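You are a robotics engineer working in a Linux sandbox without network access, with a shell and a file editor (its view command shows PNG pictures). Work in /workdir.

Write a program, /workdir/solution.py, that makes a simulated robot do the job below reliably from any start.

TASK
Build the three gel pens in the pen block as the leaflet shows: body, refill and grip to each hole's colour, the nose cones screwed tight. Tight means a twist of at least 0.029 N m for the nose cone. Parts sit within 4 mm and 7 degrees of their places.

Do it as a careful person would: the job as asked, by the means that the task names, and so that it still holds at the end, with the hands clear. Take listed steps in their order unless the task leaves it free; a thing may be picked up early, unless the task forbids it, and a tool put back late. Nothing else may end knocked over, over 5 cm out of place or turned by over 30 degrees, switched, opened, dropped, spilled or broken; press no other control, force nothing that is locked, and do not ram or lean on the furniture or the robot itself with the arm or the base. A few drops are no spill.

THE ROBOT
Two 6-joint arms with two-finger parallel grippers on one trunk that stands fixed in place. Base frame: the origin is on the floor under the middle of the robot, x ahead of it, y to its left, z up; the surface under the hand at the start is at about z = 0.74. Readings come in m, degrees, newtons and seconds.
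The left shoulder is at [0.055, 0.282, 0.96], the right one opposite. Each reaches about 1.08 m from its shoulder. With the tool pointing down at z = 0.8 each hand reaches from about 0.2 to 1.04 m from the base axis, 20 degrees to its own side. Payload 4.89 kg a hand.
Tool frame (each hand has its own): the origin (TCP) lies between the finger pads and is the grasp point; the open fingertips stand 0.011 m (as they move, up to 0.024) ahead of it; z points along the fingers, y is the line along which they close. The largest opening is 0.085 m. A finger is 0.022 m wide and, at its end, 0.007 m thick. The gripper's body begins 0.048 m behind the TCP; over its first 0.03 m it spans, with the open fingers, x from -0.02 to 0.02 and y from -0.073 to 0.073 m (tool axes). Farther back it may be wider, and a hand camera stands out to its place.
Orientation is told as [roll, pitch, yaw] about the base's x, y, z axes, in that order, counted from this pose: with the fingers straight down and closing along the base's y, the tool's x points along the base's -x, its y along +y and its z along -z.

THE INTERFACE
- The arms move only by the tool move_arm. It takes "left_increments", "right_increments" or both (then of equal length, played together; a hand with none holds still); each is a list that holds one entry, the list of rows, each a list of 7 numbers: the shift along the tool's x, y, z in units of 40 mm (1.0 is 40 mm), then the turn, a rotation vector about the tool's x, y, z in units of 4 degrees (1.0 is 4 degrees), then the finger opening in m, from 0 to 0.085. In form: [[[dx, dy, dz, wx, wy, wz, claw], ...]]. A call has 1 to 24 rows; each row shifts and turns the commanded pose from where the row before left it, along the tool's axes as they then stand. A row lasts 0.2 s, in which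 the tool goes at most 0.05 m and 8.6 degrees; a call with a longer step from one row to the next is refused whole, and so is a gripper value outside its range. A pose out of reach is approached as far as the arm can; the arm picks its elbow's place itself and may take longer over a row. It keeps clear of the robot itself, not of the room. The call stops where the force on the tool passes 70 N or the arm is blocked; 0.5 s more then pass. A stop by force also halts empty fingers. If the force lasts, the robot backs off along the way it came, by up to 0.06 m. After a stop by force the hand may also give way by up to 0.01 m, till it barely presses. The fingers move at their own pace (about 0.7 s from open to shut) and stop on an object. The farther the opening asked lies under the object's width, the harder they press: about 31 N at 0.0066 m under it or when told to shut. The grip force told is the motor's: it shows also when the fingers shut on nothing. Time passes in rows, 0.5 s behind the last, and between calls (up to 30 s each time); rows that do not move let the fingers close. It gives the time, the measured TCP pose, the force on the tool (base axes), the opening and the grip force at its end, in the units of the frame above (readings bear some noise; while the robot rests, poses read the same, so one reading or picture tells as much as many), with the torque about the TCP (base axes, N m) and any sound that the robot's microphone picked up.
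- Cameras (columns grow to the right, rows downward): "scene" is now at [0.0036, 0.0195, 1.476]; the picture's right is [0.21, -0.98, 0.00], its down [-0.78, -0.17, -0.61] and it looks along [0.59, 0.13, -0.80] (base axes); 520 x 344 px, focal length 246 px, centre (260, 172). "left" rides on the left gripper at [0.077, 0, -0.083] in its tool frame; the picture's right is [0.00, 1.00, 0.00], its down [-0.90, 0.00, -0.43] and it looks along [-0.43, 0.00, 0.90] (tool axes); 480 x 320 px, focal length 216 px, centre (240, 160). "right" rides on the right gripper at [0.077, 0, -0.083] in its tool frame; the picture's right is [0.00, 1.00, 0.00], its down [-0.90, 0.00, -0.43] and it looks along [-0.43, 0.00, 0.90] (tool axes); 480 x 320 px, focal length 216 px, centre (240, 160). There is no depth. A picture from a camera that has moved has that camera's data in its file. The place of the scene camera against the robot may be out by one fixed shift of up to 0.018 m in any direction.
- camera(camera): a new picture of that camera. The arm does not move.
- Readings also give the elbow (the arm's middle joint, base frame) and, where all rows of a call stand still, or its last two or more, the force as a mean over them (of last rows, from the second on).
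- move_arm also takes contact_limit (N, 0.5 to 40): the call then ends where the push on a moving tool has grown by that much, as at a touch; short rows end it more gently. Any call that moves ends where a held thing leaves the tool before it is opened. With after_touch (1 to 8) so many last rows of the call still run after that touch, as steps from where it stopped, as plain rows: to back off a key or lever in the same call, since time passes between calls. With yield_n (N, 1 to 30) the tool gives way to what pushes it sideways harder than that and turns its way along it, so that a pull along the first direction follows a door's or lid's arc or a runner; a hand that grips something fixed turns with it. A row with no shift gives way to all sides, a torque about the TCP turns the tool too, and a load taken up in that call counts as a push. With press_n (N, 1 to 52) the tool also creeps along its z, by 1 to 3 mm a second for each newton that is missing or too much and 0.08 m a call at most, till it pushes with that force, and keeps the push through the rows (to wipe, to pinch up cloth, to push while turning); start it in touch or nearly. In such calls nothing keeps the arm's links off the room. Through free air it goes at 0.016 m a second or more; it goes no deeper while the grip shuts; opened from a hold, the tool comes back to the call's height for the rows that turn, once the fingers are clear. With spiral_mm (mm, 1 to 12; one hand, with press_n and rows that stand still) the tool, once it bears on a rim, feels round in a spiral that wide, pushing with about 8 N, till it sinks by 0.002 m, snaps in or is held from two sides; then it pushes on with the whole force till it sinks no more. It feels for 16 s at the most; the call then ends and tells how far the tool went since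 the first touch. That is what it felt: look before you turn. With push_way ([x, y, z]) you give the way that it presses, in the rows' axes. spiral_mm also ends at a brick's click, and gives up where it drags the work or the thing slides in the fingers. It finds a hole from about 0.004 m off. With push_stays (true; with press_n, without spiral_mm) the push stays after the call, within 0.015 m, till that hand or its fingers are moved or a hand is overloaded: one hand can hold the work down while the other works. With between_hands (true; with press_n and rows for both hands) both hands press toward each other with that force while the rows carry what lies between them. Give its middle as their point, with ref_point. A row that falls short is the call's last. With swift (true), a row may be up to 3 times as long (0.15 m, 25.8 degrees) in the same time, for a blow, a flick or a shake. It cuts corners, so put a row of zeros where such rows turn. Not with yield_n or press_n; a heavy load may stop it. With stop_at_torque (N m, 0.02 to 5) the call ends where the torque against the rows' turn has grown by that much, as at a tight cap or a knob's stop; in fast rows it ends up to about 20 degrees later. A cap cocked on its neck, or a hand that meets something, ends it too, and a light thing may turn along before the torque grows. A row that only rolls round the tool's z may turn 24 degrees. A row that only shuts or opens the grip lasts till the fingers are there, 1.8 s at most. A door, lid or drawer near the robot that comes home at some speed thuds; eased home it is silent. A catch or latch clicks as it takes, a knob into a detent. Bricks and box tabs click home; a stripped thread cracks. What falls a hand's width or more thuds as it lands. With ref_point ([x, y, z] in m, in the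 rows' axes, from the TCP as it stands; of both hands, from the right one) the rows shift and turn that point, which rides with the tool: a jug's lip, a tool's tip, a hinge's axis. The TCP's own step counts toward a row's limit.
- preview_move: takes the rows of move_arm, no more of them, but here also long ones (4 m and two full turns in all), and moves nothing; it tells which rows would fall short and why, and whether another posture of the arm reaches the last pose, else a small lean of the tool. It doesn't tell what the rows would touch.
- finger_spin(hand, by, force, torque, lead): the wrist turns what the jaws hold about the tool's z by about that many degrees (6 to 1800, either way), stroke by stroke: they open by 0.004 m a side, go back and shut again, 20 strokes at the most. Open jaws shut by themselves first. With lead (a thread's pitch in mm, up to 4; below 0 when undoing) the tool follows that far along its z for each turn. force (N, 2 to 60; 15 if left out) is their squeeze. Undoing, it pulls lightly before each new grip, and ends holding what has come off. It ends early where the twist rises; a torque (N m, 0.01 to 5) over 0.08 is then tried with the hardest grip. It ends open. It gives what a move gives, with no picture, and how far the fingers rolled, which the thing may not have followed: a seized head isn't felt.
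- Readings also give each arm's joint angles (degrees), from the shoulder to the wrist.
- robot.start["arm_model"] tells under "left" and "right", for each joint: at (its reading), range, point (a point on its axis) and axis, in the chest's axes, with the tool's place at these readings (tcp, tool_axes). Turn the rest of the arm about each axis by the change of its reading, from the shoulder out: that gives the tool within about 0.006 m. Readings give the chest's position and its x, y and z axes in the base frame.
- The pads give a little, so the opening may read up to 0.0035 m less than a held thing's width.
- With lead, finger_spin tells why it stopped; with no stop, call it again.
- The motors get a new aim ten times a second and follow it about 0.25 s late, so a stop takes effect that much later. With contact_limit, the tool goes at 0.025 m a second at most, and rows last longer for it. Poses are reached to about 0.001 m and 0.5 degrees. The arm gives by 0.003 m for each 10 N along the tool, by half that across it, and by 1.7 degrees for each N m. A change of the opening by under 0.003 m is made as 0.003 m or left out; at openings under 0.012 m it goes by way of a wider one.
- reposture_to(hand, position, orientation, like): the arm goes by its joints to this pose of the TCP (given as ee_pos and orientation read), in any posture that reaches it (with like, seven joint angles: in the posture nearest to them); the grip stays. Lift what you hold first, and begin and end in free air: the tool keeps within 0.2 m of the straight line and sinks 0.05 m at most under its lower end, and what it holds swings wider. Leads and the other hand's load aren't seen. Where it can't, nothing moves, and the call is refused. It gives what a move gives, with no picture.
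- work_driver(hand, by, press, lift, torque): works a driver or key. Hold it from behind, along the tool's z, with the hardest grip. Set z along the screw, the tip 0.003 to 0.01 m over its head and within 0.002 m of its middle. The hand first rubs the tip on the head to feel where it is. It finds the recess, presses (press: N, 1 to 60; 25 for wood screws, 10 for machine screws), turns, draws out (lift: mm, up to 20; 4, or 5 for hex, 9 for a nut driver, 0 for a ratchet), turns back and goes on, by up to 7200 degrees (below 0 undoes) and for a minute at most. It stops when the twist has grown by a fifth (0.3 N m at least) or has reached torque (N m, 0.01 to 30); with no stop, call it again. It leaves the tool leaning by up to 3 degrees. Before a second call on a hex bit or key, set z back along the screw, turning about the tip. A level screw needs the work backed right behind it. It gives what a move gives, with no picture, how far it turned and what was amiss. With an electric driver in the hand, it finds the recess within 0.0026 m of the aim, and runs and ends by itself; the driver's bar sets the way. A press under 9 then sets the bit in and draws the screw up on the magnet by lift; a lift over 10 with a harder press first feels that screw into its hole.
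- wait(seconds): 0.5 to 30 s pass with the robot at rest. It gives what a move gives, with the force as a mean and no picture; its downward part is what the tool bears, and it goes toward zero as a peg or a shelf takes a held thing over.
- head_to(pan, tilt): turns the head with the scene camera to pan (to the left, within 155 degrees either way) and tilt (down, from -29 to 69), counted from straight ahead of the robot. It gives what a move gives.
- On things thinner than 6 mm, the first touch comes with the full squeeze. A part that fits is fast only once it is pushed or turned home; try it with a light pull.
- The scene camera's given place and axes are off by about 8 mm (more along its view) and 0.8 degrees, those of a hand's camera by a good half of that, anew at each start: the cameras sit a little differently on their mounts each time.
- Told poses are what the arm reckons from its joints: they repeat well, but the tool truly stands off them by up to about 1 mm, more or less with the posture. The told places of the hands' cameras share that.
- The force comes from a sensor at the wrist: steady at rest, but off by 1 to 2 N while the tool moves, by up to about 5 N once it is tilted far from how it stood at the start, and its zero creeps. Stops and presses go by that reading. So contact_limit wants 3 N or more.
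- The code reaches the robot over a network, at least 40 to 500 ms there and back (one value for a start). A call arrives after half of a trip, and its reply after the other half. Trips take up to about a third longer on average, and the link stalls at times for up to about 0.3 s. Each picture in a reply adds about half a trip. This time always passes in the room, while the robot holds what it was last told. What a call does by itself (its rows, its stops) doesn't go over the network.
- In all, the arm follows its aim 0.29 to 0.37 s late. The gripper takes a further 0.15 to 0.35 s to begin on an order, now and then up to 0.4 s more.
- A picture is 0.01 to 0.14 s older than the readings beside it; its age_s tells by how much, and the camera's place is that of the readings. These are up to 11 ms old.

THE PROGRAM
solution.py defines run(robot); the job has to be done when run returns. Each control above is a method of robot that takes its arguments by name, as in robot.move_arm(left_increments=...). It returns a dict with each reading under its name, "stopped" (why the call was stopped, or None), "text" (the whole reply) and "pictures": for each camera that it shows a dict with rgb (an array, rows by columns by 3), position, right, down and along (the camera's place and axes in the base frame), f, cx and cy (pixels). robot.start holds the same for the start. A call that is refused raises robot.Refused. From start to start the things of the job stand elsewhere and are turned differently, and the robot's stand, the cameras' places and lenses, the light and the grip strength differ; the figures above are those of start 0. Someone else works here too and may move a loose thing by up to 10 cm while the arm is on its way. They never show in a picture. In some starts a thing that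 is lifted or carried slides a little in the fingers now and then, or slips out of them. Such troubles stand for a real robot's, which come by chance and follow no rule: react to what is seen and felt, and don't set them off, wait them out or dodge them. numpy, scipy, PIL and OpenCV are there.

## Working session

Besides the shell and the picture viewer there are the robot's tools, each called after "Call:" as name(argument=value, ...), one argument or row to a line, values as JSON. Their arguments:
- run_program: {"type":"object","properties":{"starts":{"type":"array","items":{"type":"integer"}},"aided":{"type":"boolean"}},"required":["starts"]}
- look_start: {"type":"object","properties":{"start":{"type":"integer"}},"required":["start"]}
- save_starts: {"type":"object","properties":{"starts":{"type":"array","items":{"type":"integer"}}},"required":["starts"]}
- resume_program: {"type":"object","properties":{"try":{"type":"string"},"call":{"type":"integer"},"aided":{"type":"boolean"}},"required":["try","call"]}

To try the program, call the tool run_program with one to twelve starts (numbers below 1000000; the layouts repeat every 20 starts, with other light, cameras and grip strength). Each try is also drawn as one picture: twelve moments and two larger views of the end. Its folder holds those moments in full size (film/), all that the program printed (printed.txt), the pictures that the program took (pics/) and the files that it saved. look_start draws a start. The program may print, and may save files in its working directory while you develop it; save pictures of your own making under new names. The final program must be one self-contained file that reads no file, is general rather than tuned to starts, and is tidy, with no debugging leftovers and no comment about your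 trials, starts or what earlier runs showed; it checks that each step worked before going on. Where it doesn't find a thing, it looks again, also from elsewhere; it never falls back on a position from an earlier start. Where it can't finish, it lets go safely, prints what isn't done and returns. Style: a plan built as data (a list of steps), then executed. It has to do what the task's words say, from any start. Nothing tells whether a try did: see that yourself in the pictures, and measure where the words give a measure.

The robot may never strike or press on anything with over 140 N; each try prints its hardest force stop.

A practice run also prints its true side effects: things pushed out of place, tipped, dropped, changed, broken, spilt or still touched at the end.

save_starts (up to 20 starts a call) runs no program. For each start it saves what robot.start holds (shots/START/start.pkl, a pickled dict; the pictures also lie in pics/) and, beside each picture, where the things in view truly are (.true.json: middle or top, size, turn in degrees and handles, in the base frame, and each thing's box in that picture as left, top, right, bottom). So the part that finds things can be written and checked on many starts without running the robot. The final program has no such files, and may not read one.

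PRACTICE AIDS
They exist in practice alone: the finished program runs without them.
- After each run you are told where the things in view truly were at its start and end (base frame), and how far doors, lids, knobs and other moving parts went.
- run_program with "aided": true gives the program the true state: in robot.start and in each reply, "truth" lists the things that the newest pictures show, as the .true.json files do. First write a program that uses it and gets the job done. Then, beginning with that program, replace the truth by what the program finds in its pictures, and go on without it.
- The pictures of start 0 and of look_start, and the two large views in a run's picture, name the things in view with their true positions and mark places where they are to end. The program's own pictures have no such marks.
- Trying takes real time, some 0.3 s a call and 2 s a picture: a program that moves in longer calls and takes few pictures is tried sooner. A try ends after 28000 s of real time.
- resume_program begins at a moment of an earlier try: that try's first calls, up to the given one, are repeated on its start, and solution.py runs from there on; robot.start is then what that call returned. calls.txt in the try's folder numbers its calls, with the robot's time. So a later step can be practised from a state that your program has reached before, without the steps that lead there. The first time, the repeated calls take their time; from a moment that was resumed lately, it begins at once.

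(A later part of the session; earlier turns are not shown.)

View /workdir/view/s0_scene.png

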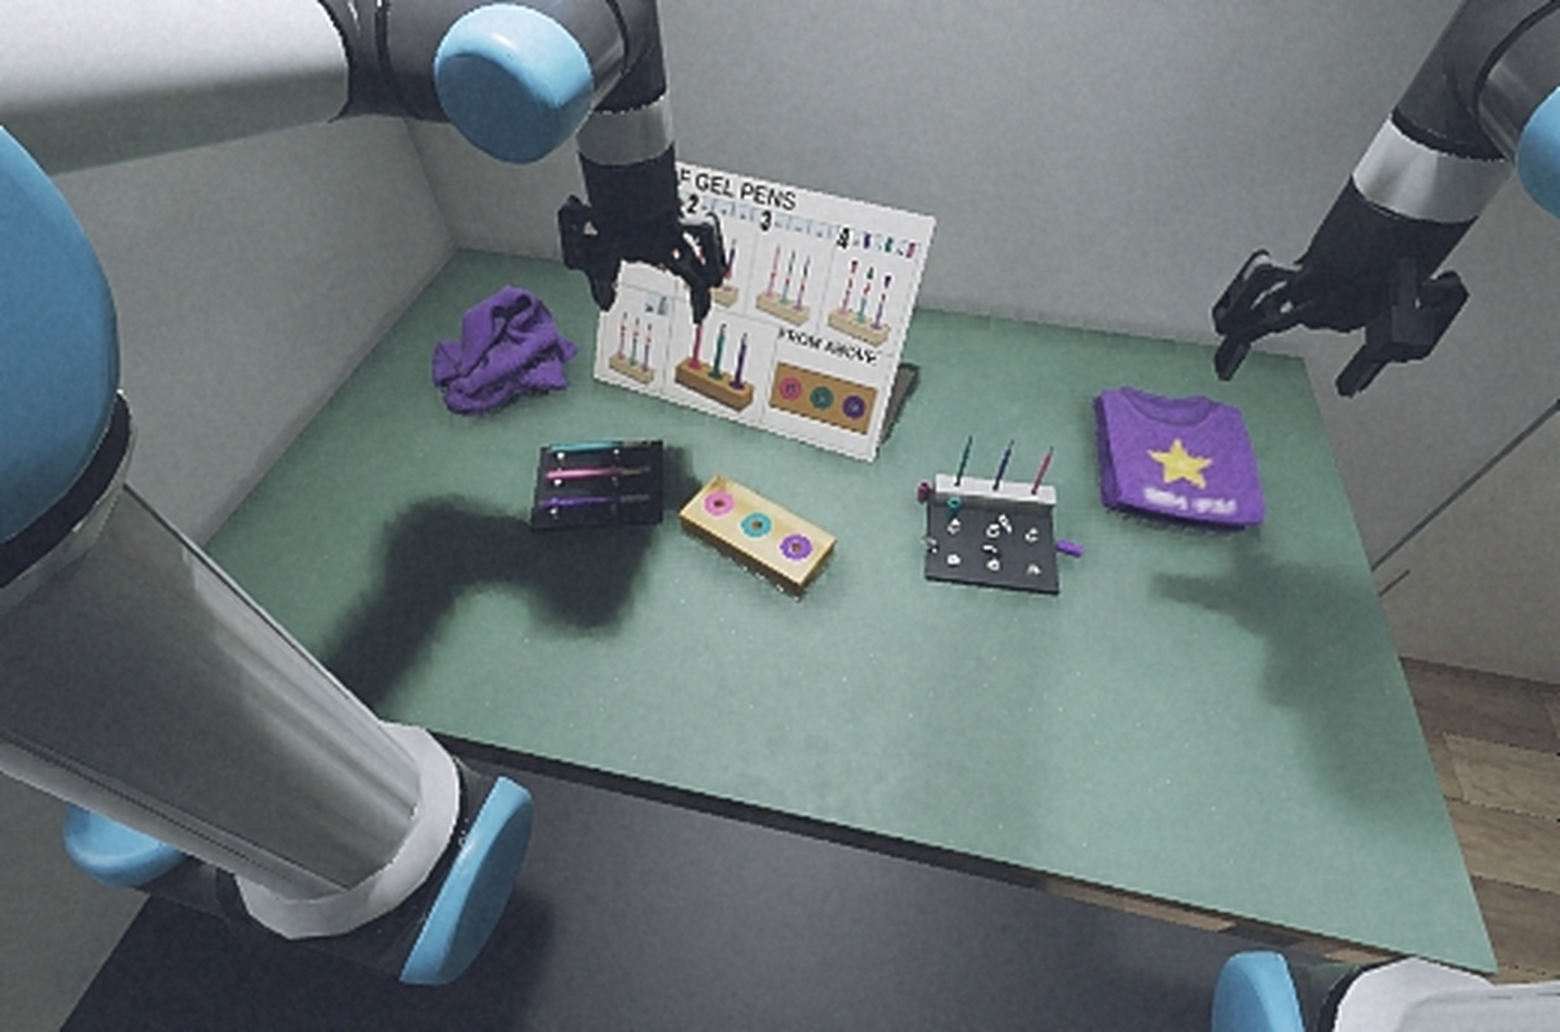

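View /workdir/view/s0_left.png

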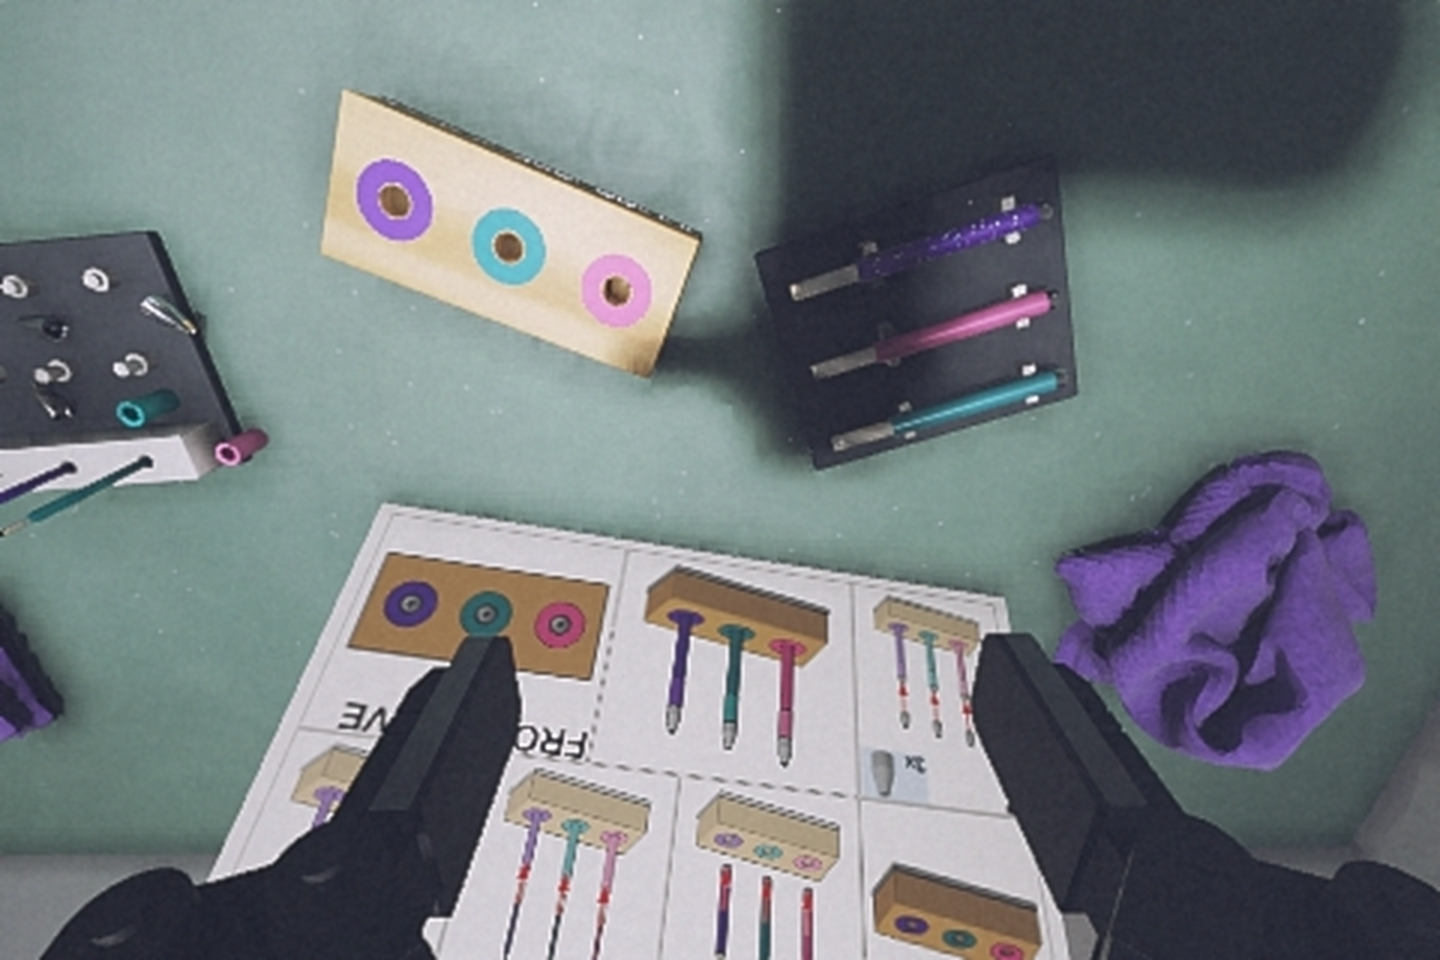

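View /workdir/view/s0_right.png

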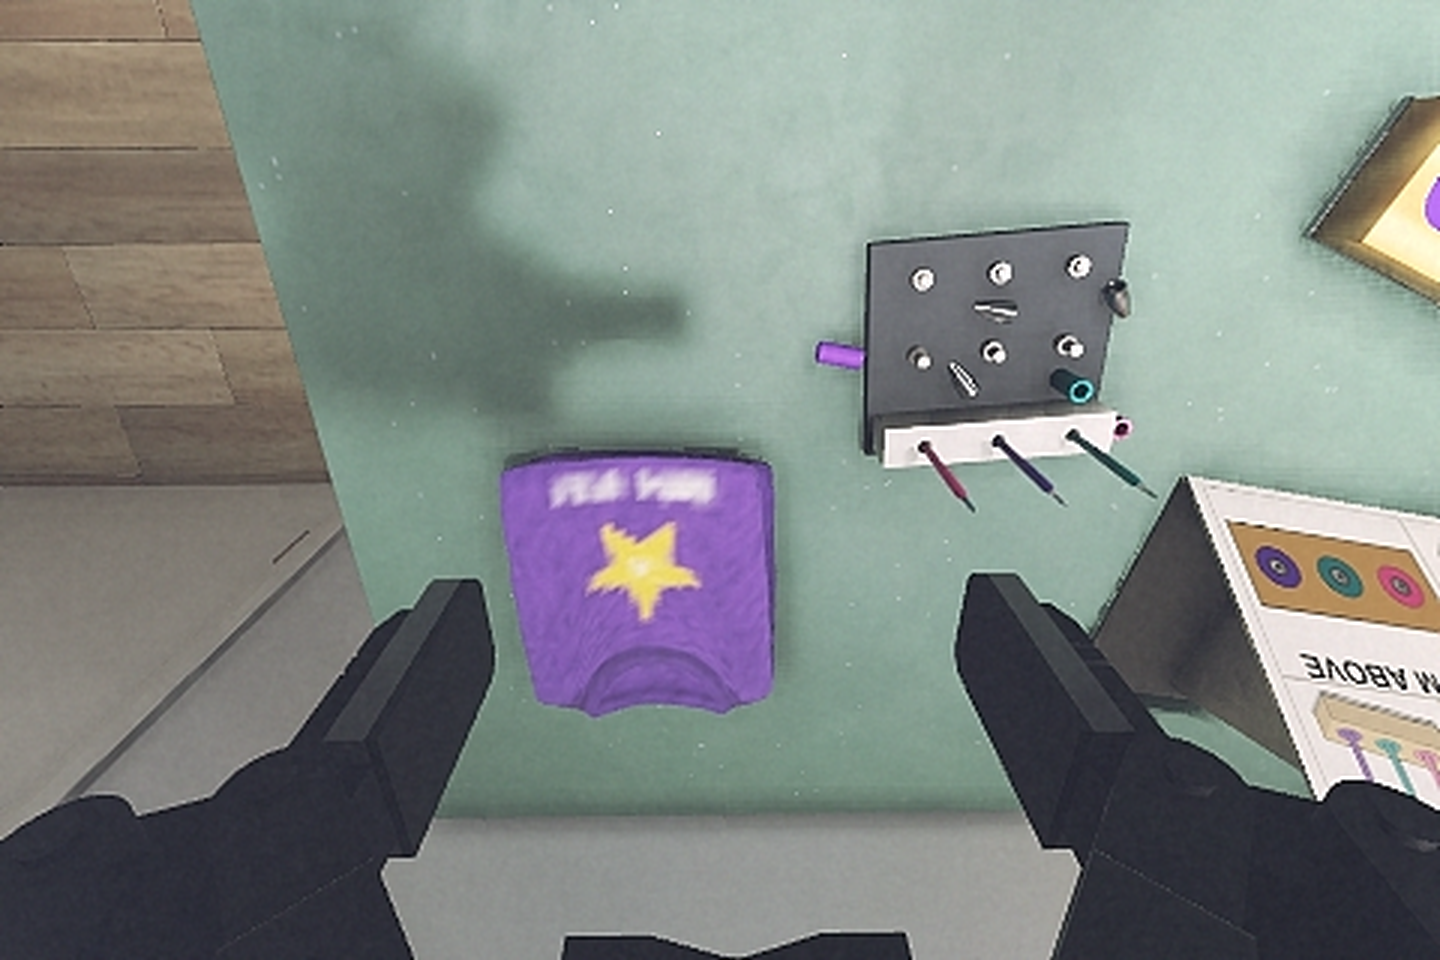

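```bash
cd /workdir; python3 -c "
from PIL import Image, ImageDraw
for k in range(0,20,4):
    W=Image.new('RGB',(520*3,344*4))
    for j in range(4):
        for i,c in enumerate(['scene','left','right']):
            im=Image.open(f'shots/{k+j}/pics/000_{c}.png'); ImageDraw.Draw(im).text((5,5),str(k+j),fill=(255,0,0)); W.paste(im,(520*i,344*j))
    W.save(f'view/m{k}.png')
"
python3 -c "
import json
for s in range(20):
    t=json.load(open(f'shots/{s}/pics/000_scene.true.json'))['things']
    print('---',s)
    for x in sorted(t,key=lambda x:x['name']): print('  ',x['name'],x['centre'],x['size'],x['yaw'],x['tilt'],x['foot_top_z'])
" | head -150
```

```text
--- 0
   gel pen body [0.537, 0.38, 0.766] [0.012, 0.011, 0.132] -162.0 90 [0.76, 0.772]
   gel pen body [0.58, 0.393, 0.766] [0.012, 0.011, 0.132] -162.0 90 [0.76, 0.772]
   gel pen body [0.494, 0.366, 0.766] [0.012, 0.011, 0.132] -162.0 90 [0.76, 0.772]
   gel pen leaflet [0.78, 0.237, 0.873] [0.42, 0.193, 0.265] -101.0 0 [0.74, 1.005]
   gel refill [0.608, -0.149, 0.808] [0.006, 0.006, 0.111] 94.0 0 [0.753, 0.864]
   gel refill [0.601, -0.059, 0.808] [0.006, 0.006, 0.111] 94.0 0 [0.753, 0.864]
   gel refill [0.605, -0.104, 0.808] [0.006, 0.006, 0.111] 94.0 0 [0.753, 0.864]
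   nose cone [0.526, -0.037, 0.755] [0.013, 0.012, 0.022] 128.0 103 [0.747, 0.764]
   nose cone [0.53, -0.111, 0.755] [0.013, 0.012, 0.022] -178.0 103 [0.744, 0.766]
   nose cone [0.573, -0.124, 0.755] [0.013, 0.012, 0.022] -53.0 103 [0.747, 0.764]
   pen block [0.489, 0.162, 0.761] [0.172, 0.077, 0.042] -112.0 0 [0.74, 0.782]
   pen grip [0.603, -0.022, 0.754] [0.013, 0.013, 0.028] 124.0 0 [0.74, 0.768]
   pen grip [0.574, -0.059, 0.764] [0.013, 0.013, 0.028] 90.0 0 [0.75, 0.778]
   pen grip [0.559, -0.199, 0.746] [0.013, 0.013, 0.028] -11.0 90 [0.737, 0.755]
   pen parts board [0.555, -0.108, 0.76] [0.15, 0.135, 0.04] -86.0 0 [0.74, 0.78]
   pen rest [0.536, 0.38, 0.752] [0.16, 0.135, 0.024] -72.0 0 [0.74, 0.764]
--- 1
   gel pen body [0.541, 0.402, 0.766] [0.012, 0.011, 0.132] -153.0 90 [0.76, 0.772]
   gel pen body [0.582, 0.422, 0.766] [0.012, 0.011, 0.132] -153.0 90 [0.76, 0.772]
   gel pen body [0.501, 0.382, 0.766] [0.012, 0.011, 0.132] -153.0 90 [0.76, 0.772]
   gel pen leaflet [0.771, 0.131, 0.873] [0.42, 0.193, 0.265] -93.0 0 [0.74, 1.005]
   gel refill [0.596, -0.126, 0.808] [0.006, 0.006, 0.111] 94.0 0 [0.753, 0.864]
   gel refill [0.591, -0.036, 0.808] [0.006, 0.006, 0.111] 94.0 0 [0.753, 0.864]
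   gel refill [0.593, -0.081, 0.808] [0.006, 0.006, 0.111] 94.0 0 [0.753, 0.864]
   nose cone [0.562, -0.132, 0.755] [0.013, 0.012, 0.022] -15.0 103 [0.747, 0.764]
   nose cone [0.537, -0.024, 0.755] [0.013, 0.012, 0.022] -25.0 103 [0.747, 0.764]
   nose cone [0.497, -0.017, 0.755] [0.013, 0.012, 0.022] -105.0 103 [0.747, 0.764]
   pen block [0.545, 0.144, 0.761] [0.172, 0.077, 0.042] -125.0 0 [0.74, 0.782]
   pen grip [0.629, -0.085, 0.754] [0.013, 0.013, 0.028] 114.0 0 [0.74, 0.768]
   pen grip [0.529, -0.138, 0.764] [0.013, 0.013, 0.028] 141.0 0 [0.75, 0.778]
   pen grip [0.564, -0.089, 0.764] [0.013, 0.013, 0.028] 124.0 0 [0.75, 0.778]
   pen parts board [0.543, -0.084, 0.76] [0.15, 0.135, 0.04] -86.0 0 [0.74, 0.78]
   pen rest [0.541, 0.402, 0.752] [0.16, 0.135, 0.024] -63.0 0 [0.74, 0.764]
--- 2
   folded purple t-shirt [0.73, -0.28, 0.771] [0.189, 0.229, 0.021] -89.0 0 [0.761, 0.782]
   folded purple t-shirt [0.74, -0.276, 0.75] [0.189, 0.229, 0.021] -91.0 0 [0.738, 0.762]
   gel pen body [0.534, 0.408, 0.766] [0.012, 0.011, 0.132] -176.0 90 [0.76, 0.772]
   gel pen body [0.579, 0.411, 0.766] [0.012, 0.011, 0.132] -176.0 90 [0.76, 0.772]
   gel pen body [0.489, 0.406, 0.766] [0.012, 0.011, 0.132] -176.0 90 [0.76, 0.772]
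   gel refill [0.599, -0.074, 0.808] [0.006, 0.006, 0.111] 92.0 0 [0.753, 0.864]
   gel refill [0.596, 0.015, 0.808] [0.006, 0.006, 0.111] 92.0 0 [0.753, 0.864]
   gel refill [0.597, -0.03, 0.808] [0.006, 0.006, 0.111] 92.0 0 [0.753, 0.864]
   nose cone [0.524, -0.119, 0.745] [0.013, 0.012, 0.022] -29.0 103 [0.735, 0.756]
   nose cone [0.513, -0.008, 0.755] [0.013, 0.012, 0.022] 31.0 103 [0.747, 0.764]
   nose cone [0.465, -0.023, 0.745] [0.013, 0.012, 0.022] 97.0 103 [0.737, 0.754]
   pen block [0.529, 0.193, 0.761] [0.172, 0.077, 0.042] 117.0 0 [0.74, 0.782]
   pen grip [0.629, -0.095, 0.754] [0.013, 0.013, 0.028] 164.0 0 [0.74, 0.768]
   pen grip [0.573, 0.03, 0.764] [0.013, 0.013, 0.028] -97.0 0 [0.75, 0.778]
   pen grip [0.564, -0.001, 0.764] [0.013, 0.013, 0.028] -78.0 0 [0.75, 0.778]
   pen parts board [0.547, -0.031, 0.76] [0.15, 0.135, 0.04] -88.0 0 [0.74, 0.78]
--- 3
   gel pen body [0.564, 0.37, 0.766] [0.012, 0.011, 0.132] -167.0 90 [0.76, 0.772]
   gel pen body [0.608, 0.381, 0.766] [0.012, 0.011, 0.132] -167.0 90 [0.76, 0.772]
   gel pen body [0.52, 0.36, 0.766] [0.012, 0.011, 0.132] -167.0 90 [0.76, 0.772]
   gel pen leaflet [0.833, 0.179, 0.873] [0.42, 0.193, 0.265] -87.0 0 [0.74, 1.005]
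   gel refill [0.662, -0.09, 0.808] [0.006, 0.006, 0.111] 101.0 0 [0.753, 0.864]
   gel refill [0.644, -0.002, 0.808] [0.006, 0.006, 0.111] 101.0 0 [0.753, 0.864]
   gel refill [0.653, -0.046, 0.808] [0.006, 0.006, 0.111] 101.0 0 [0.753, 0.864]
   nose cone [0.587, 0.068, 0.745] [0.013, 0.012, 0.022] -155.0 103 [0.734, 0.756]
   nose cone [0.609, -0.071, 0.755] [0.013, 0.012, 0.022] -38.0 103 [0.747, 0.764]
   nose cone [0.514, -0.016, 0.745] [0.013, 0.012, 0.022] 101.0 103 [0.737, 0.754]
   pen block [0.587, 0.152, 0.761] [0.172, 0.077, 0.042] -175.0 0 [0.74, 0.782]
   pen grip [0.554, -0.1, 0.762] [0.013, 0.013, 0.028] 71.0 62 [0.748, 0.777]
   pen grip [0.537, -0.043, 0.764] [0.013, 0.013, 0.028] -67.0 0 [0.75, 0.778]
   pen grip [0.682, -0.041, 0.754] [0.013, 0.013, 0.028] 129.0 0 [0.74, 0.768]
   pen parts board [0.604, -0.056, 0.76] [0.15, 0.135, 0.04] -79.0 0 [0.74, 0.78]
   pen rest [0.564, 0.37, 0.752] [0.16, 0.135, 0.024] -77.0 0 [0.74, 0.764]
--- 4
   folded purple t-shirt [0.78, -0.33, 0.771] [0.189, 0.229, 0.021] -89.0 0 [0.761, 0.782]
   gel pen body [0.535, 0.378, 0.766] [0.012, 0.011, 0.132] -160.0 90 [0.76, 0.772]
   gel pen body [0.577, 0.393, 0.766] [0.012, 0.011, 0.132] -160.0 90 [0.76, 0.772]
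   gel pen body [0.492, 0.362, 0.766] [0.012, 0.011, 0.132] -160.0 90 [0.76, 0.772]
   gel refill [0.671, -0.125, 0.808] [0.006, 0.006, 0.111] 97.0 0 [0.753, 0.864]
   gel refill [0.659, -0.036, 0.808] [0.006, 0.006, 0.111] 97.0 0 [0.753, 0.864]
   gel refill [0.665, -0.08, 0.808] [0.006, 0.006, 0.111] 97.0 0 [0.753, 0.864]
   nose cone [0.582, -0.085, 0.755] [0.013, 0.012, 0.022] -7.0 103 [0.747, 0.764]
   nose cone [0.718, -0.164, 0.745] [0.013, 0.012, 0.022] -11.0 103 [0.734, 0.756]
   nose cone [0.562, 0.007, 0.745] [0.013, 0.012, 0.022] -100.0 103 [0.735, 0.756]
   pen block [0.584, 0.187, 0.761] [0.172, 0.077, 0.042] -178.0 0 [0.74, 0.782]
   pen grip [0.625, -0.054, 0.764] [0.013, 0.013, 0.028] -155.0 0 [0.75, 0.778]
   pen grip [0.613, -0.002, 0.754] [0.013, 0.013, 0.028] -140.0 0 [0.74, 0.768]
   pen grip [0.521, -0.056, 0.754] [0.013, 0.013, 0.028] 69.0 0 [0.74, 0.768]
   pen parts board [0.615, -0.087, 0.76] [0.15, 0.135, 0.04] -83.0 0 [0.74, 0.78]
   pen rest [0.534, 0.378, 0.752] [0.16, 0.135, 0.024] -70.0 0 [0.74, 0.764]
--- 5
   folded purple t-shirt [0.78, -0.329, 0.771] [0.189, 0.229, 0.021] -89.0 0 [0.761, 0.782]
   folded purple t-shirt [0.79, -0.325, 0.75] [0.189, 0.229, 0.021] -91.0 0 [0.738, 0.762]
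   gel pen body [0.603, 0.4, 0.766] [0.012, 0.011, 0.132] 162.0 90 [0.76, 0.772]
   gel pen body [0.646, 0.386, 0.766] [0.012, 0.011, 0.132] 162.0 90 [0.76, 0.772]
   gel pen body [0.56, 0.415, 0.766] [0.012, 0.011, 0.132] 162.0 90 [0.76, 0.772]
   gel refill [0.646, -0.142, 0.808] [0.006, 0.006, 0.111] 84.0 0 [0.753, 0.864]
   gel refill [0.656, -0.052, 0.808] [0.006, 0.006, 0.111] 84.0 0 [0.753, 0.864]
   gel refill [0.651, -0.097, 0.808] [0.006, 0.006, 0.111] 84.0 0 [0.753, 0.864]
   nose cone [0.599, -0.077, 0.755] [0.013, 0.012, 0.022] -33.0 103 [0.747, 0.764]
   nose cone [0.639, -0.208, 0.745] [0.013, 0.012, 0.022] -130.0 103 [0.735, 0.756]
   nose cone [0.598, -0.176, 0.749] [0.013, 0.012, 0.022] 165.0 74 [0.739, 0.76]
   pen block [0.535, 0.168, 0.761] [0.172, 0.077, 0.042] 132.0 0 [0.74, 0.782]
   pen grip [0.621, -0.11, 0.764] [0.013, 0.013, 0.028] -129.0 0 [0.75, 0.778]
   pen grip [0.532, -0.03, 0.754] [0.013, 0.013, 0.028] -59.0 0 [0.74, 0.768]
   pen grip [0.601, -0.018, 0.764] [0.013, 0.013, 0.028] -51.0 0 [0.75, 0.778]
   pen parts board [0.601, -0.091, 0.76] [0.15, 0.135, 0.04] -96.0 0 [0.74, 0.78]
--- 6
   folded purple t-shirt [0.73, -0.33, 0.771] [0.189, 0.229, 0.021] -89.0 0 [0.761, 0.782]
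   folded purple t-shirt [0.74, -0.326, 0.75] [0.189, 0.229, 0.021] -91.0 0 [0.738, 0.762]
   gel pen body [0.54, 0.358, 0.766] [0.012, 0.011, 0.132] 156.0 90 [0.76, 0.772]
   gel pen body [0.581, 0.34, 0.766] [0.012, 0.011, 0.132] 156.0 90 [0.76, 0.772]
   gel pen body [0.499, 0.376, 0.766] [0.012, 0.011, 0.132] 156.0 90 [0.76, 0.772]
   gel refill [0.602, -0.104, 0.808] [0.006, 0.006, 0.111] 93.0 0 [0.753, 0.864]
   gel refill [0.598, -0.014, 0.808] [0.006, 0.006, 0.111] 93.0 0 [0.753, 0.864]
   gel refill [0.6, -0.059, 0.808] [0.006, 0.006, 0.111] 93.0 0 [0.753, 0.864]
   nose cone [0.624, -0.03, 0.75] [0.013, 0.012, 0.022] 93.0 137 [0.738, 0.763]
   nose cone [0.457, -0.056, 0.745] [0.013, 0.012, 0.022] -20.0 103 [0.737, 0.754]
   nose cone [0.561, -0.144, 0.75] [0.013, 0.012, 0.022] 155.0 65 [0.74, 0.761]
   pen block [0.59, 0.144, 0.761] [0.172, 0.077, 0.042] 76.0 0 [0.74, 0.782]
   pen grip [0.517, 0.009, 0.764] [0.013, 0.013, 0.028] -122.0 0 [0.75, 0.778]
   pen grip [0.626, -0.07, 0.754] [0.013, 0.013, 0.028] -35.0 0 [0.74, 0.768]
   pen grip [0.498, -0.166, 0.746] [0.013, 0.013, 0.028] -174.0 90 [0.737, 0.755]
   pen rest [0.54, 0.359, 0.752] [0.16, 0.135, 0.024] -114.0 0 [0.74, 0.764]
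--- 7
   gel pen body [0.589, 0.384, 0.766] [0.012, 0.011, 0.132] 171.0 90 [0.76, 0.772]
   gel pen body [0.633, 0.377, 0.766] [0.012, 0.011, 0.132] 171.0 90 [0.76, 0.772]
   gel pen body [0.545, 0.392, 0.766] [0.012, 0.011, 0.132] 171.0 90 [0.76, 0.772]
   gel pen leaflet [0.909, 0.203, 0.873] [0.42, 0.193, 0.265] -94.0 0 [0.74, 1.005]
   gel refill [0.707, -0.093, 0.808] [0.006, 0.006, 0.111] 85.0 0 [0.753, 0.864]
   gel refill [0.715, -0.003, 0.808] [0.006, 0.006, 0.111] 85.0 0 [0.753, 0.864]
   gel refill [0.711, -0.048, 0.808] [0.006, 0.006, 0.111] 85.0 0 [0.753, 0.864]
   nose cone [0.69, 0.016, 0.755] [0.013, 0.012, 0.022] -169.0 103 [0.747, 0.764]
   nose cone [0.58, -0.046, 0.745] [0.013, 0.012, 0.022] -136.0 103 [0.735, 0.756]
   nose cone [0.66, 0.04, 0.75] [0.013, 0.012, 0.022] 175.0 136 [0.738, 0.762]
   pen block [0.647, 0.173, 0.761] [0.172, 0.077, 0.042] 48.0 0 [0.74, 0.782]
   pen grip [0.609, 0.061, 0.746] [0.013, 0.013, 0.028] 173.0 90 [0.738, 0.754]
   pen grip [0.623, -0.133, 0.746] [0.013, 0.013, 0.028] -3.0 90 [0.737, 0.755]
   pen grip [0.609, -0.072, 0.764] [0.013, 0.013, 0.028] 0.0 0 [0.75, 0.778]
   pen parts board [0.661, -0.044, 0.76] [0.15, 0.135, 0.04] -95.0 0 [0.74, 0.78]
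   pen rest [0.589, 0.385, 0.752] [0.16, 0.135, 0.024] -99.0 0 [0.74, 0.764]
--- 8
   gel pen body [0.602, 0.4, 0.766] [0.012, 0.011, 0.132] -178.0 90 [0.76, 0.772]
   gel pen body [0.647, 0.402, 0.766] [0.012, 0.011, 0.132] -178.0 90 [0.76, 0.772]
   gel pen body [0.557, 0.398, 0.766] [0.012, 0.011, 0.132] -178.0 90 [0.76, 0.772]
   gel pen leaflet [0.845, 0.227, 0.873] [0.42, 0.193, 0.265] -98.0 0 [0.74, 1.005]
   gel refill [0.648, -0.113, 0.808] [0.006, 0.006, 0.111] 91.0 0 [0.753, 0.864]
   gel refill [0.646, -0.023, 0.808] [0.006, 0.006, 0.111] 91.0 0 [0.753, 0.864]
   gel refill [0.647, -0.068, 0.808] [0.006, 0.006, 0.111] 91.0 0 [0.753, 0.864]
   nose cone [0.628, 0.015, 0.745] [0.013, 0.012, 0.022] -100.0 104 [0.737, 0.754]
   nose cone [0.508, -0.044, 0.745] [0.013, 0.012, 0.022] 3.0 103 [0.735, 0.756]
   nose cone [0.524, 0.017, 0.745] [0.013, 0.012, 0.022] -100.0 103 [0.735, 0.756]
   pen block [0.61, 0.132, 0.761] [0.172, 0.077, 0.042] -131.0 0 [0.74, 0.782]
   pen grip [0.68, -0.093, 0.754] [0.013, 0.013, 0.028] -124.0 0 [0.74, 0.768]
   pen grip [0.592, -0.141, 0.764] [0.013, 0.013, 0.028] 158.0 0 [0.75, 0.778]Traceback (most recent call last):
  File "<string>", line 6, in <module>
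    for x in sorted(t,key=lambda x:x['name']): print('  ',x['name'],x['centre'],x['size'],x['yaw'],x['tilt'],x['foot_top_z'])
                                               ~~~~~^^^^^^^^^^^^^^^^^^^^^^^^^^^^^^^^^^^^^^^^^^^^^^^^^^^^^^^^^^^^^^^^^^^^^^^^^
BrokenPipeError: [Errno 32] Broken pipe
```

View /workdir/view/m0.png

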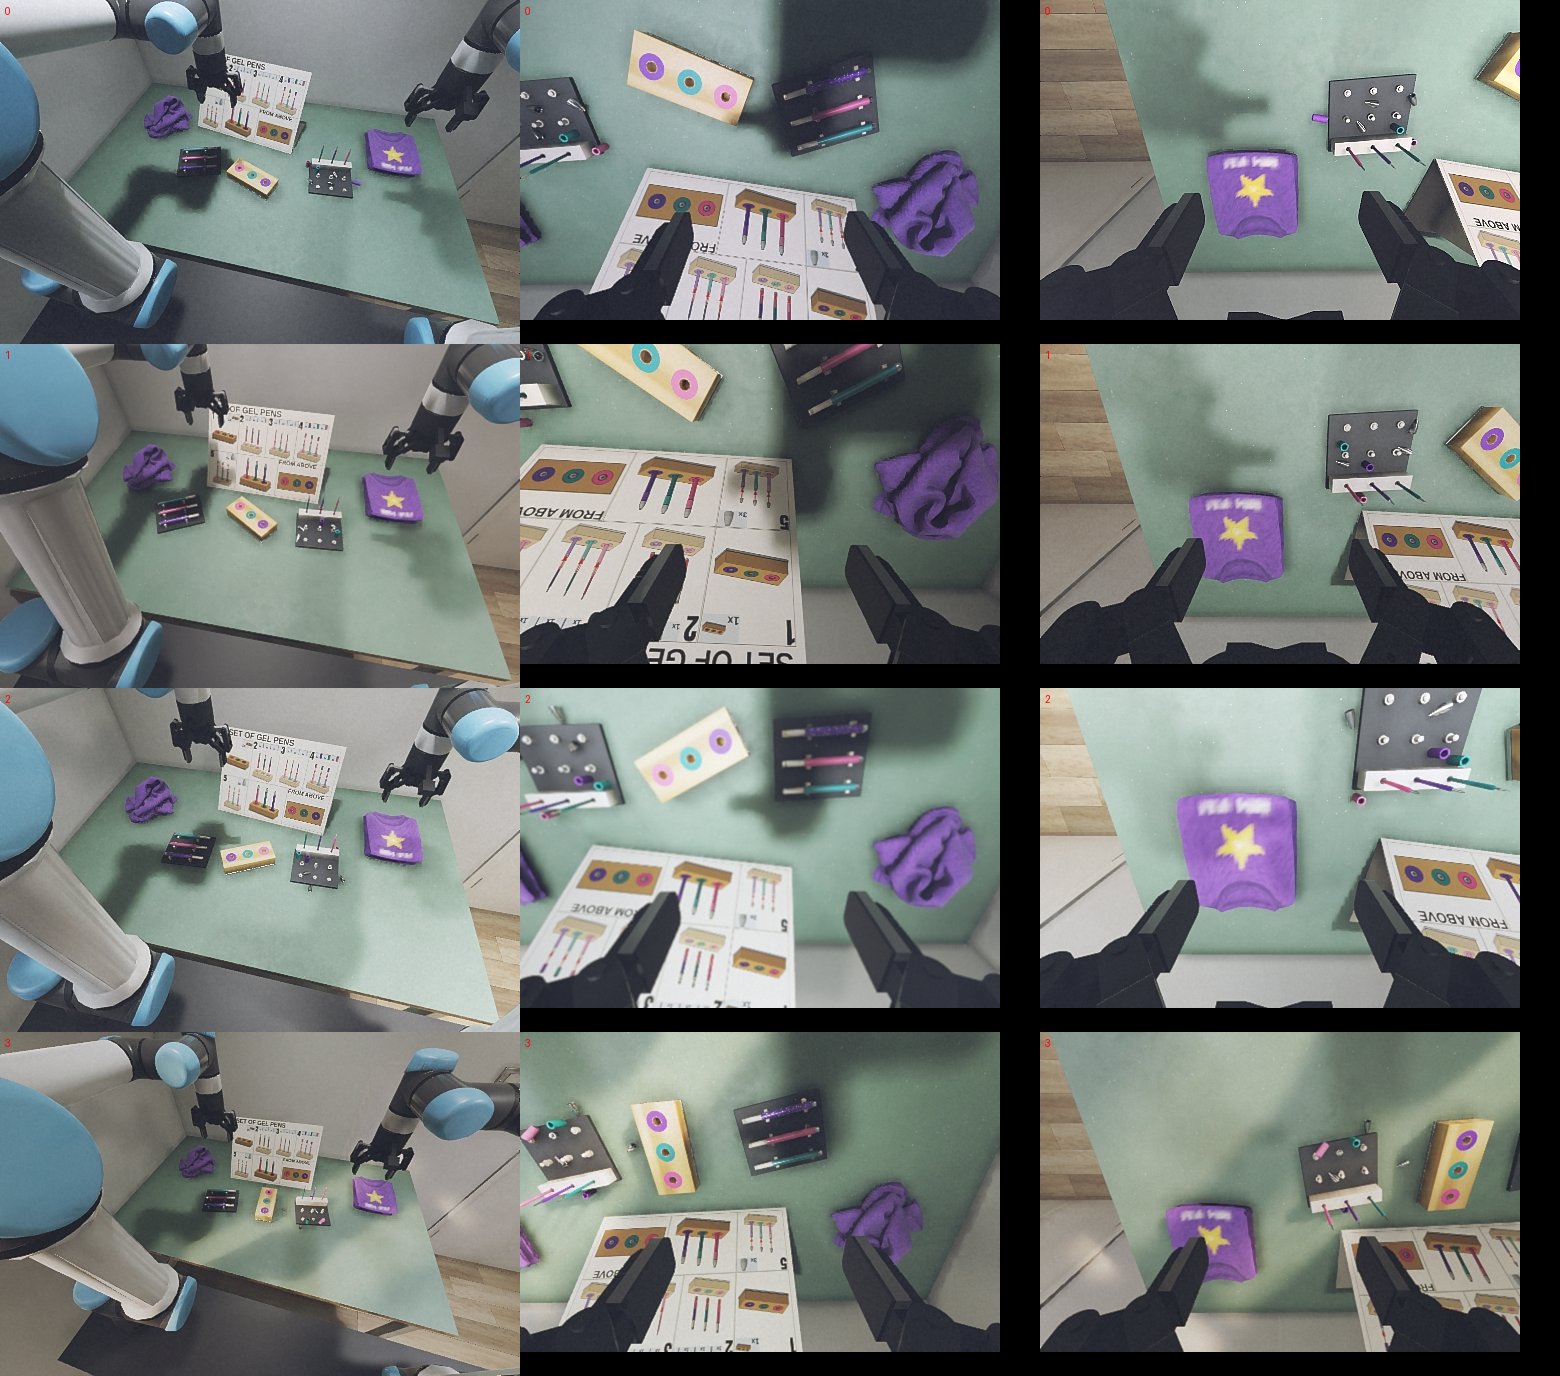

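View /workdir/view/m4.png

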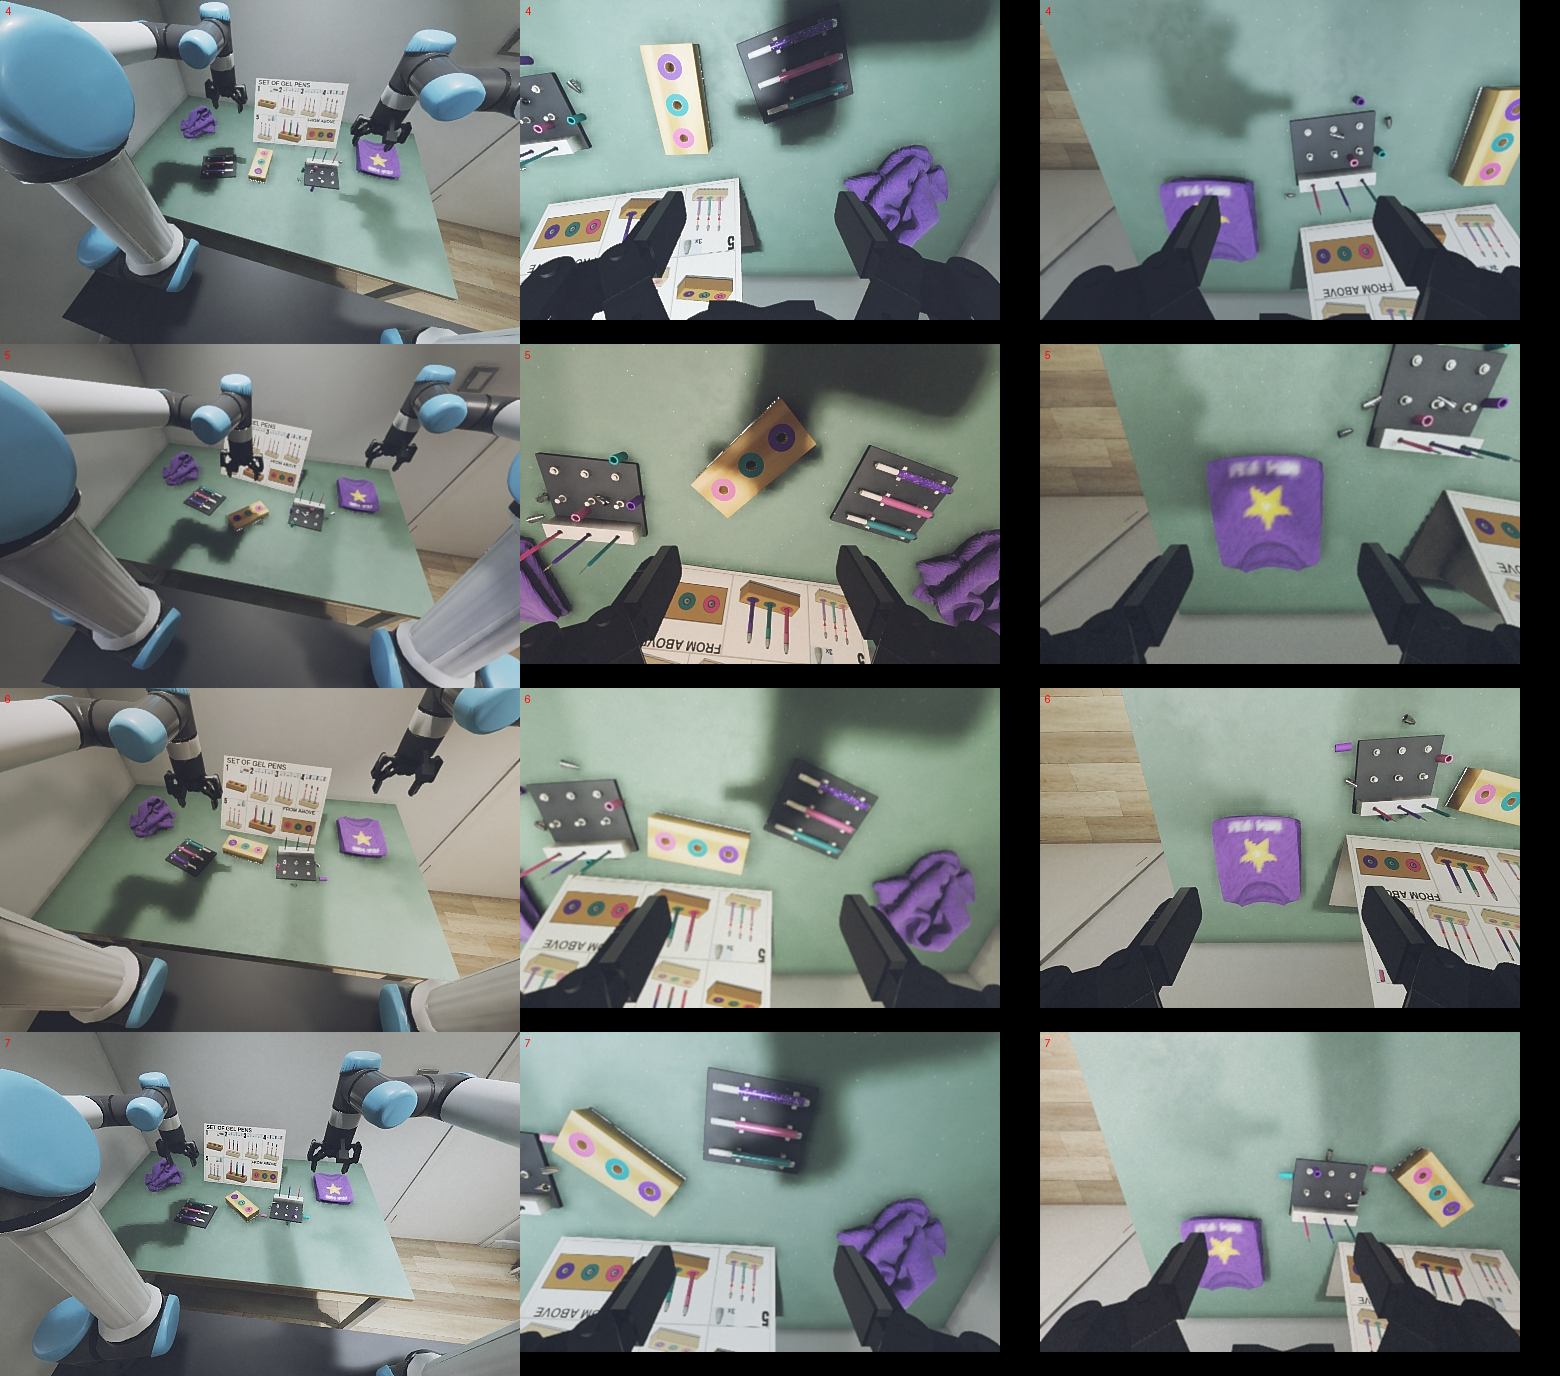

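```bash
cd /workdir; python3 -c "
import json, numpy as np
for s in range(20):
    T={}
    for c in ['scene','left','right']:
        for x in json.load(open(f'shots/{s}/pics/000_{c}.true.json'))['things']:
            T[(x['name'],tuple(x['centre']))]=x
    t=list(T.values())
    g=lambda n:[x for x in t if x['name']==n]
    f=lambda n:' '.join('%s y%d'%(x['centre'][:2],x['yaw']) for x in g(n))
    print('---',s,'block',f('pen block'),'board',f('pen parts board'),'rest',f('pen rest'),'leaf',f('gel pen leaflet'))
    b=g('pen parts board')
    if not b: continue
    b=b[0]; a=np.radians(b['yaw']); R=np.array([[np.cos(a),np.sin(a)],[-np.sin(a),np.cos(a)]])
    for n in ['pen grip','nose cone']:
        print('    ',n,' | '.join('%s z%d y%d t%d'%(np.round(1000*R@(np.array(x['centre'][:2])-b['centre'][:2])).astype(int),round(x['centre'][2]*1000-740),x['yaw']-b['yaw'],x['tilt']) for x in g(n)))
"
```

```text
--- 0 block [0.489, 0.162] y-112 board [0.555, -0.108] y-86 rest [0.536, 0.38] y-72 leaf [0.78, 0.237] y-101
     pen grip [-82  54] z14 y210 t0 | [-48  22] z24 y176 t0 | [91 -2] z6 y75 t90
     nose cone [-73 -24] z15 y214 t103 | [  1 -25] z15 y-92 t103 | [17 17] z15 y33 t103
--- 1 block [0.545, 0.144] y-125 board [0.543, -0.084] y-86 rest [0.541, 0.402] y-63 leaf [0.771, 0.131] y-93
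     pen grip [ 7 86] z14 y200 t0 | [ 53 -18] z24 y227 t0 | [ 6 21] z24 y210 t0
     nose cone [49 16] z15 y71 t103 | [-60  -2] z15 y61 t103 | [-70 -41] z15 y-19 t103
--- 2 block [0.529, 0.193] y117 board [0.547, -0.031] y-88 rest  leaf 
     pen grip [67 80] z14 y252 t0 | [-60  28] z24 y-9 t0 | [-29  18] z24 y10 t0
     nose cone [ 87 -26] z5 y59 t103 | [-24 -33] z15 y119 t103 | [-11 -82] z5 y185 t103
--- 3 block [0.587, 0.152] y-175 board [0.604, -0.056] y-79 rest [0.564, 0.37] y-77 leaf [0.833, 0.179] y-87
     pen grip [ 34 -57] z22 y150 t62 | [-26 -63] z24 y12 t0 | [ 0 79] z14 y208 t0
     nose cone [-125    7] z5 y-76 t103 | [16  2] z15 y41 t103 | [-56 -81] z5 y180 t103
--- 4 block [0.584, 0.187] y-178 board [0.615, -0.087] y-83 rest [0.534, 0.378] y-70 leaf 
     pen grip [-32  14] z24 y-72 t0 | [-85   8] z14 y-57 t0 | [-42 -90] z14 y152 t0
     nose cone [ -6 -33] z15 y76 t103 | [89 93] z5 y72 t103 | [-100  -41] z5 y-17 t103
--- 5 block [0.535, 0.168] y132 board [0.601, -0.091] y-96 rest  leaf 
     pen grip [17 22] z24 y-33 t0 | [-53 -75] z14 y37 t0 | [-73  -8] z24 y45 t0
     nose cone [-14  -3] z15 y63 t103 | [112  50] z5 y-34 t103 | [85  6] z9 y261 t74
--- 6 block [0.59, 0.144] y76 board  rest [0.54, 0.359] y-114 leaf 
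--- 7 block [0.647, 0.173] y48 board [0.661, -0.044] y-95 rest [0.589, 0.385] y-99 leaf [0.909, 0.203] y-94
     pen grip [-100  -61] z6 y268 t90 | [ 92 -30] z6 y92 t90 | [ 32 -49] z24 y95 t0
     nose cone [-62  24] z15 y-74 t103 | [  9 -81] z5 y-41 t103 | [-84  -8] z10 y270 t136
--- 8 block [0.61, 0.132] y-131 board [0.597, -0.069] y-89 rest [0.601, 0.4] y-88 leaf [0.845, 0.227] y-98
     pen grip [25 83] z14 y-35 t0 | [72 -6] z24 y247 t0 | [-76  76] z14 y-71 t0
     nose cone [-83  32] z5 y-11 t104 | [-27 -89] z5 y92 t103 | [-87 -71] z5 y-11 t103
--- 9 block [0.607, 0.14] y-168 board  rest [0.625, 0.372] y-80 leaf 
--- 10 block [0.511, 0.121] y-52 board [0.55, -0.08] y-90 rest [0.486, 0.375] y-57 leaf [0.783, 0.227] y-98
     pen grip [24 13] z24 y123 t0 | [-63  10] z24 y69 t0 | [38 80] z14 y38 t0
     nose cone [-27 -19] z15 y11 t103 | [115  34] z5 y-57 t103 | [-23 -40] z16 y163 t104
--- 11 block [0.589, 0.068] y-170 board [0.597, -0.208] y-98 rest [0.567, 0.296] y-129 leaf [0.851, -0.065] y-94
     pen grip [94 29] z6 y271 t90 | [ 70 -15] z24 y276 t0 | [-17 -24] z16 y215 t90
     nose cone [ 26 -13] z15 y246 t103 | [-86 -73] z5 y44 t103 | [-53   9] z15 y-48 t103
--- 12 block [0.535, 0.13] y-178 board  rest  leaf [0.785, 0.169] y-82
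--- 13 block [0.616, 0.128] y4 board [0.596, -0.1] y-84 rest [0.573, 0.3] y-120 leaf 
     pen grip [-66 -26] z16 y44 t90 | [-43  20] z24 y104 t0 | [  3 -29] z24 y-48 t0
     nose cone [-33 -87] z5 y72 t103 | [ -8 -89] z5 y-85 t103 | [ 71 -53] z15 y2 t103
--- 14 block [0.622, 0.259] y-42 board [0.6, 0.02] y-90 rest [0.586, 0.446] y-91 leaf 
     pen grip [-33  79] z14 y7 t0 | [-91  73] z6 y253 t90 | [-84 -62] z14 y113 t0
     nose cone [ 74 -12] z15 y18 t103 | [-66 -31] z15 y214 t103 | [24 98] z5 y90 t103
--- 15 block [0.515, 0.142] y-84 board  rest  leaf [0.792, 0.175] y-95
--- 16 block [0.516, 0.165] y-2 board [0.56, -0.107] y-81 rest  leaf 
     pen grip [91 11] z6 y91 t90 | [-83  23] z14 y163 t0 | [-72 -21] z24 y255 t0
     nose cone [ 63 -48] z15 y255 t103 | [-15 -32] z15 y-17 t103 | [99 64] z5 y25 t103
--- 17 block [0.515, 0.295] y11 board [0.549, 0.0] y-90 rest [0.536, 0.475] y-93 leaf [0.815, 0.343] y-75
     pen grip [-63 -42] z24 y205 t0 | [-35  80] z14 y-10 t0 | [ 93 -12] z6 y90 t90
     nose cone [ -8 -82] z5 y261 t103 | [-97  10] z5 y-68 t103 | [-85  61] z5 y9 t103
--- 18 block [0.561, 0.223] y140 board [0.6, 0.02] y-90 rest [0.529, 0.459] y-123 leaf 
     pen grip [ 30 -13] z24 y246 t0 | [-35  13] z24 y261 t0 | [ 84 -12] z14 y77 t0
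     nose cone [-22 -79] z5 y265 t103 | [12 78] z5 y-87 t103 | [-88  24] z5 y257 t103
--- 19 block [0.529, 0.139] y-83 board  rest [0.507, 0.347] y-80 leaf [0.817, 0.132] y-85
```

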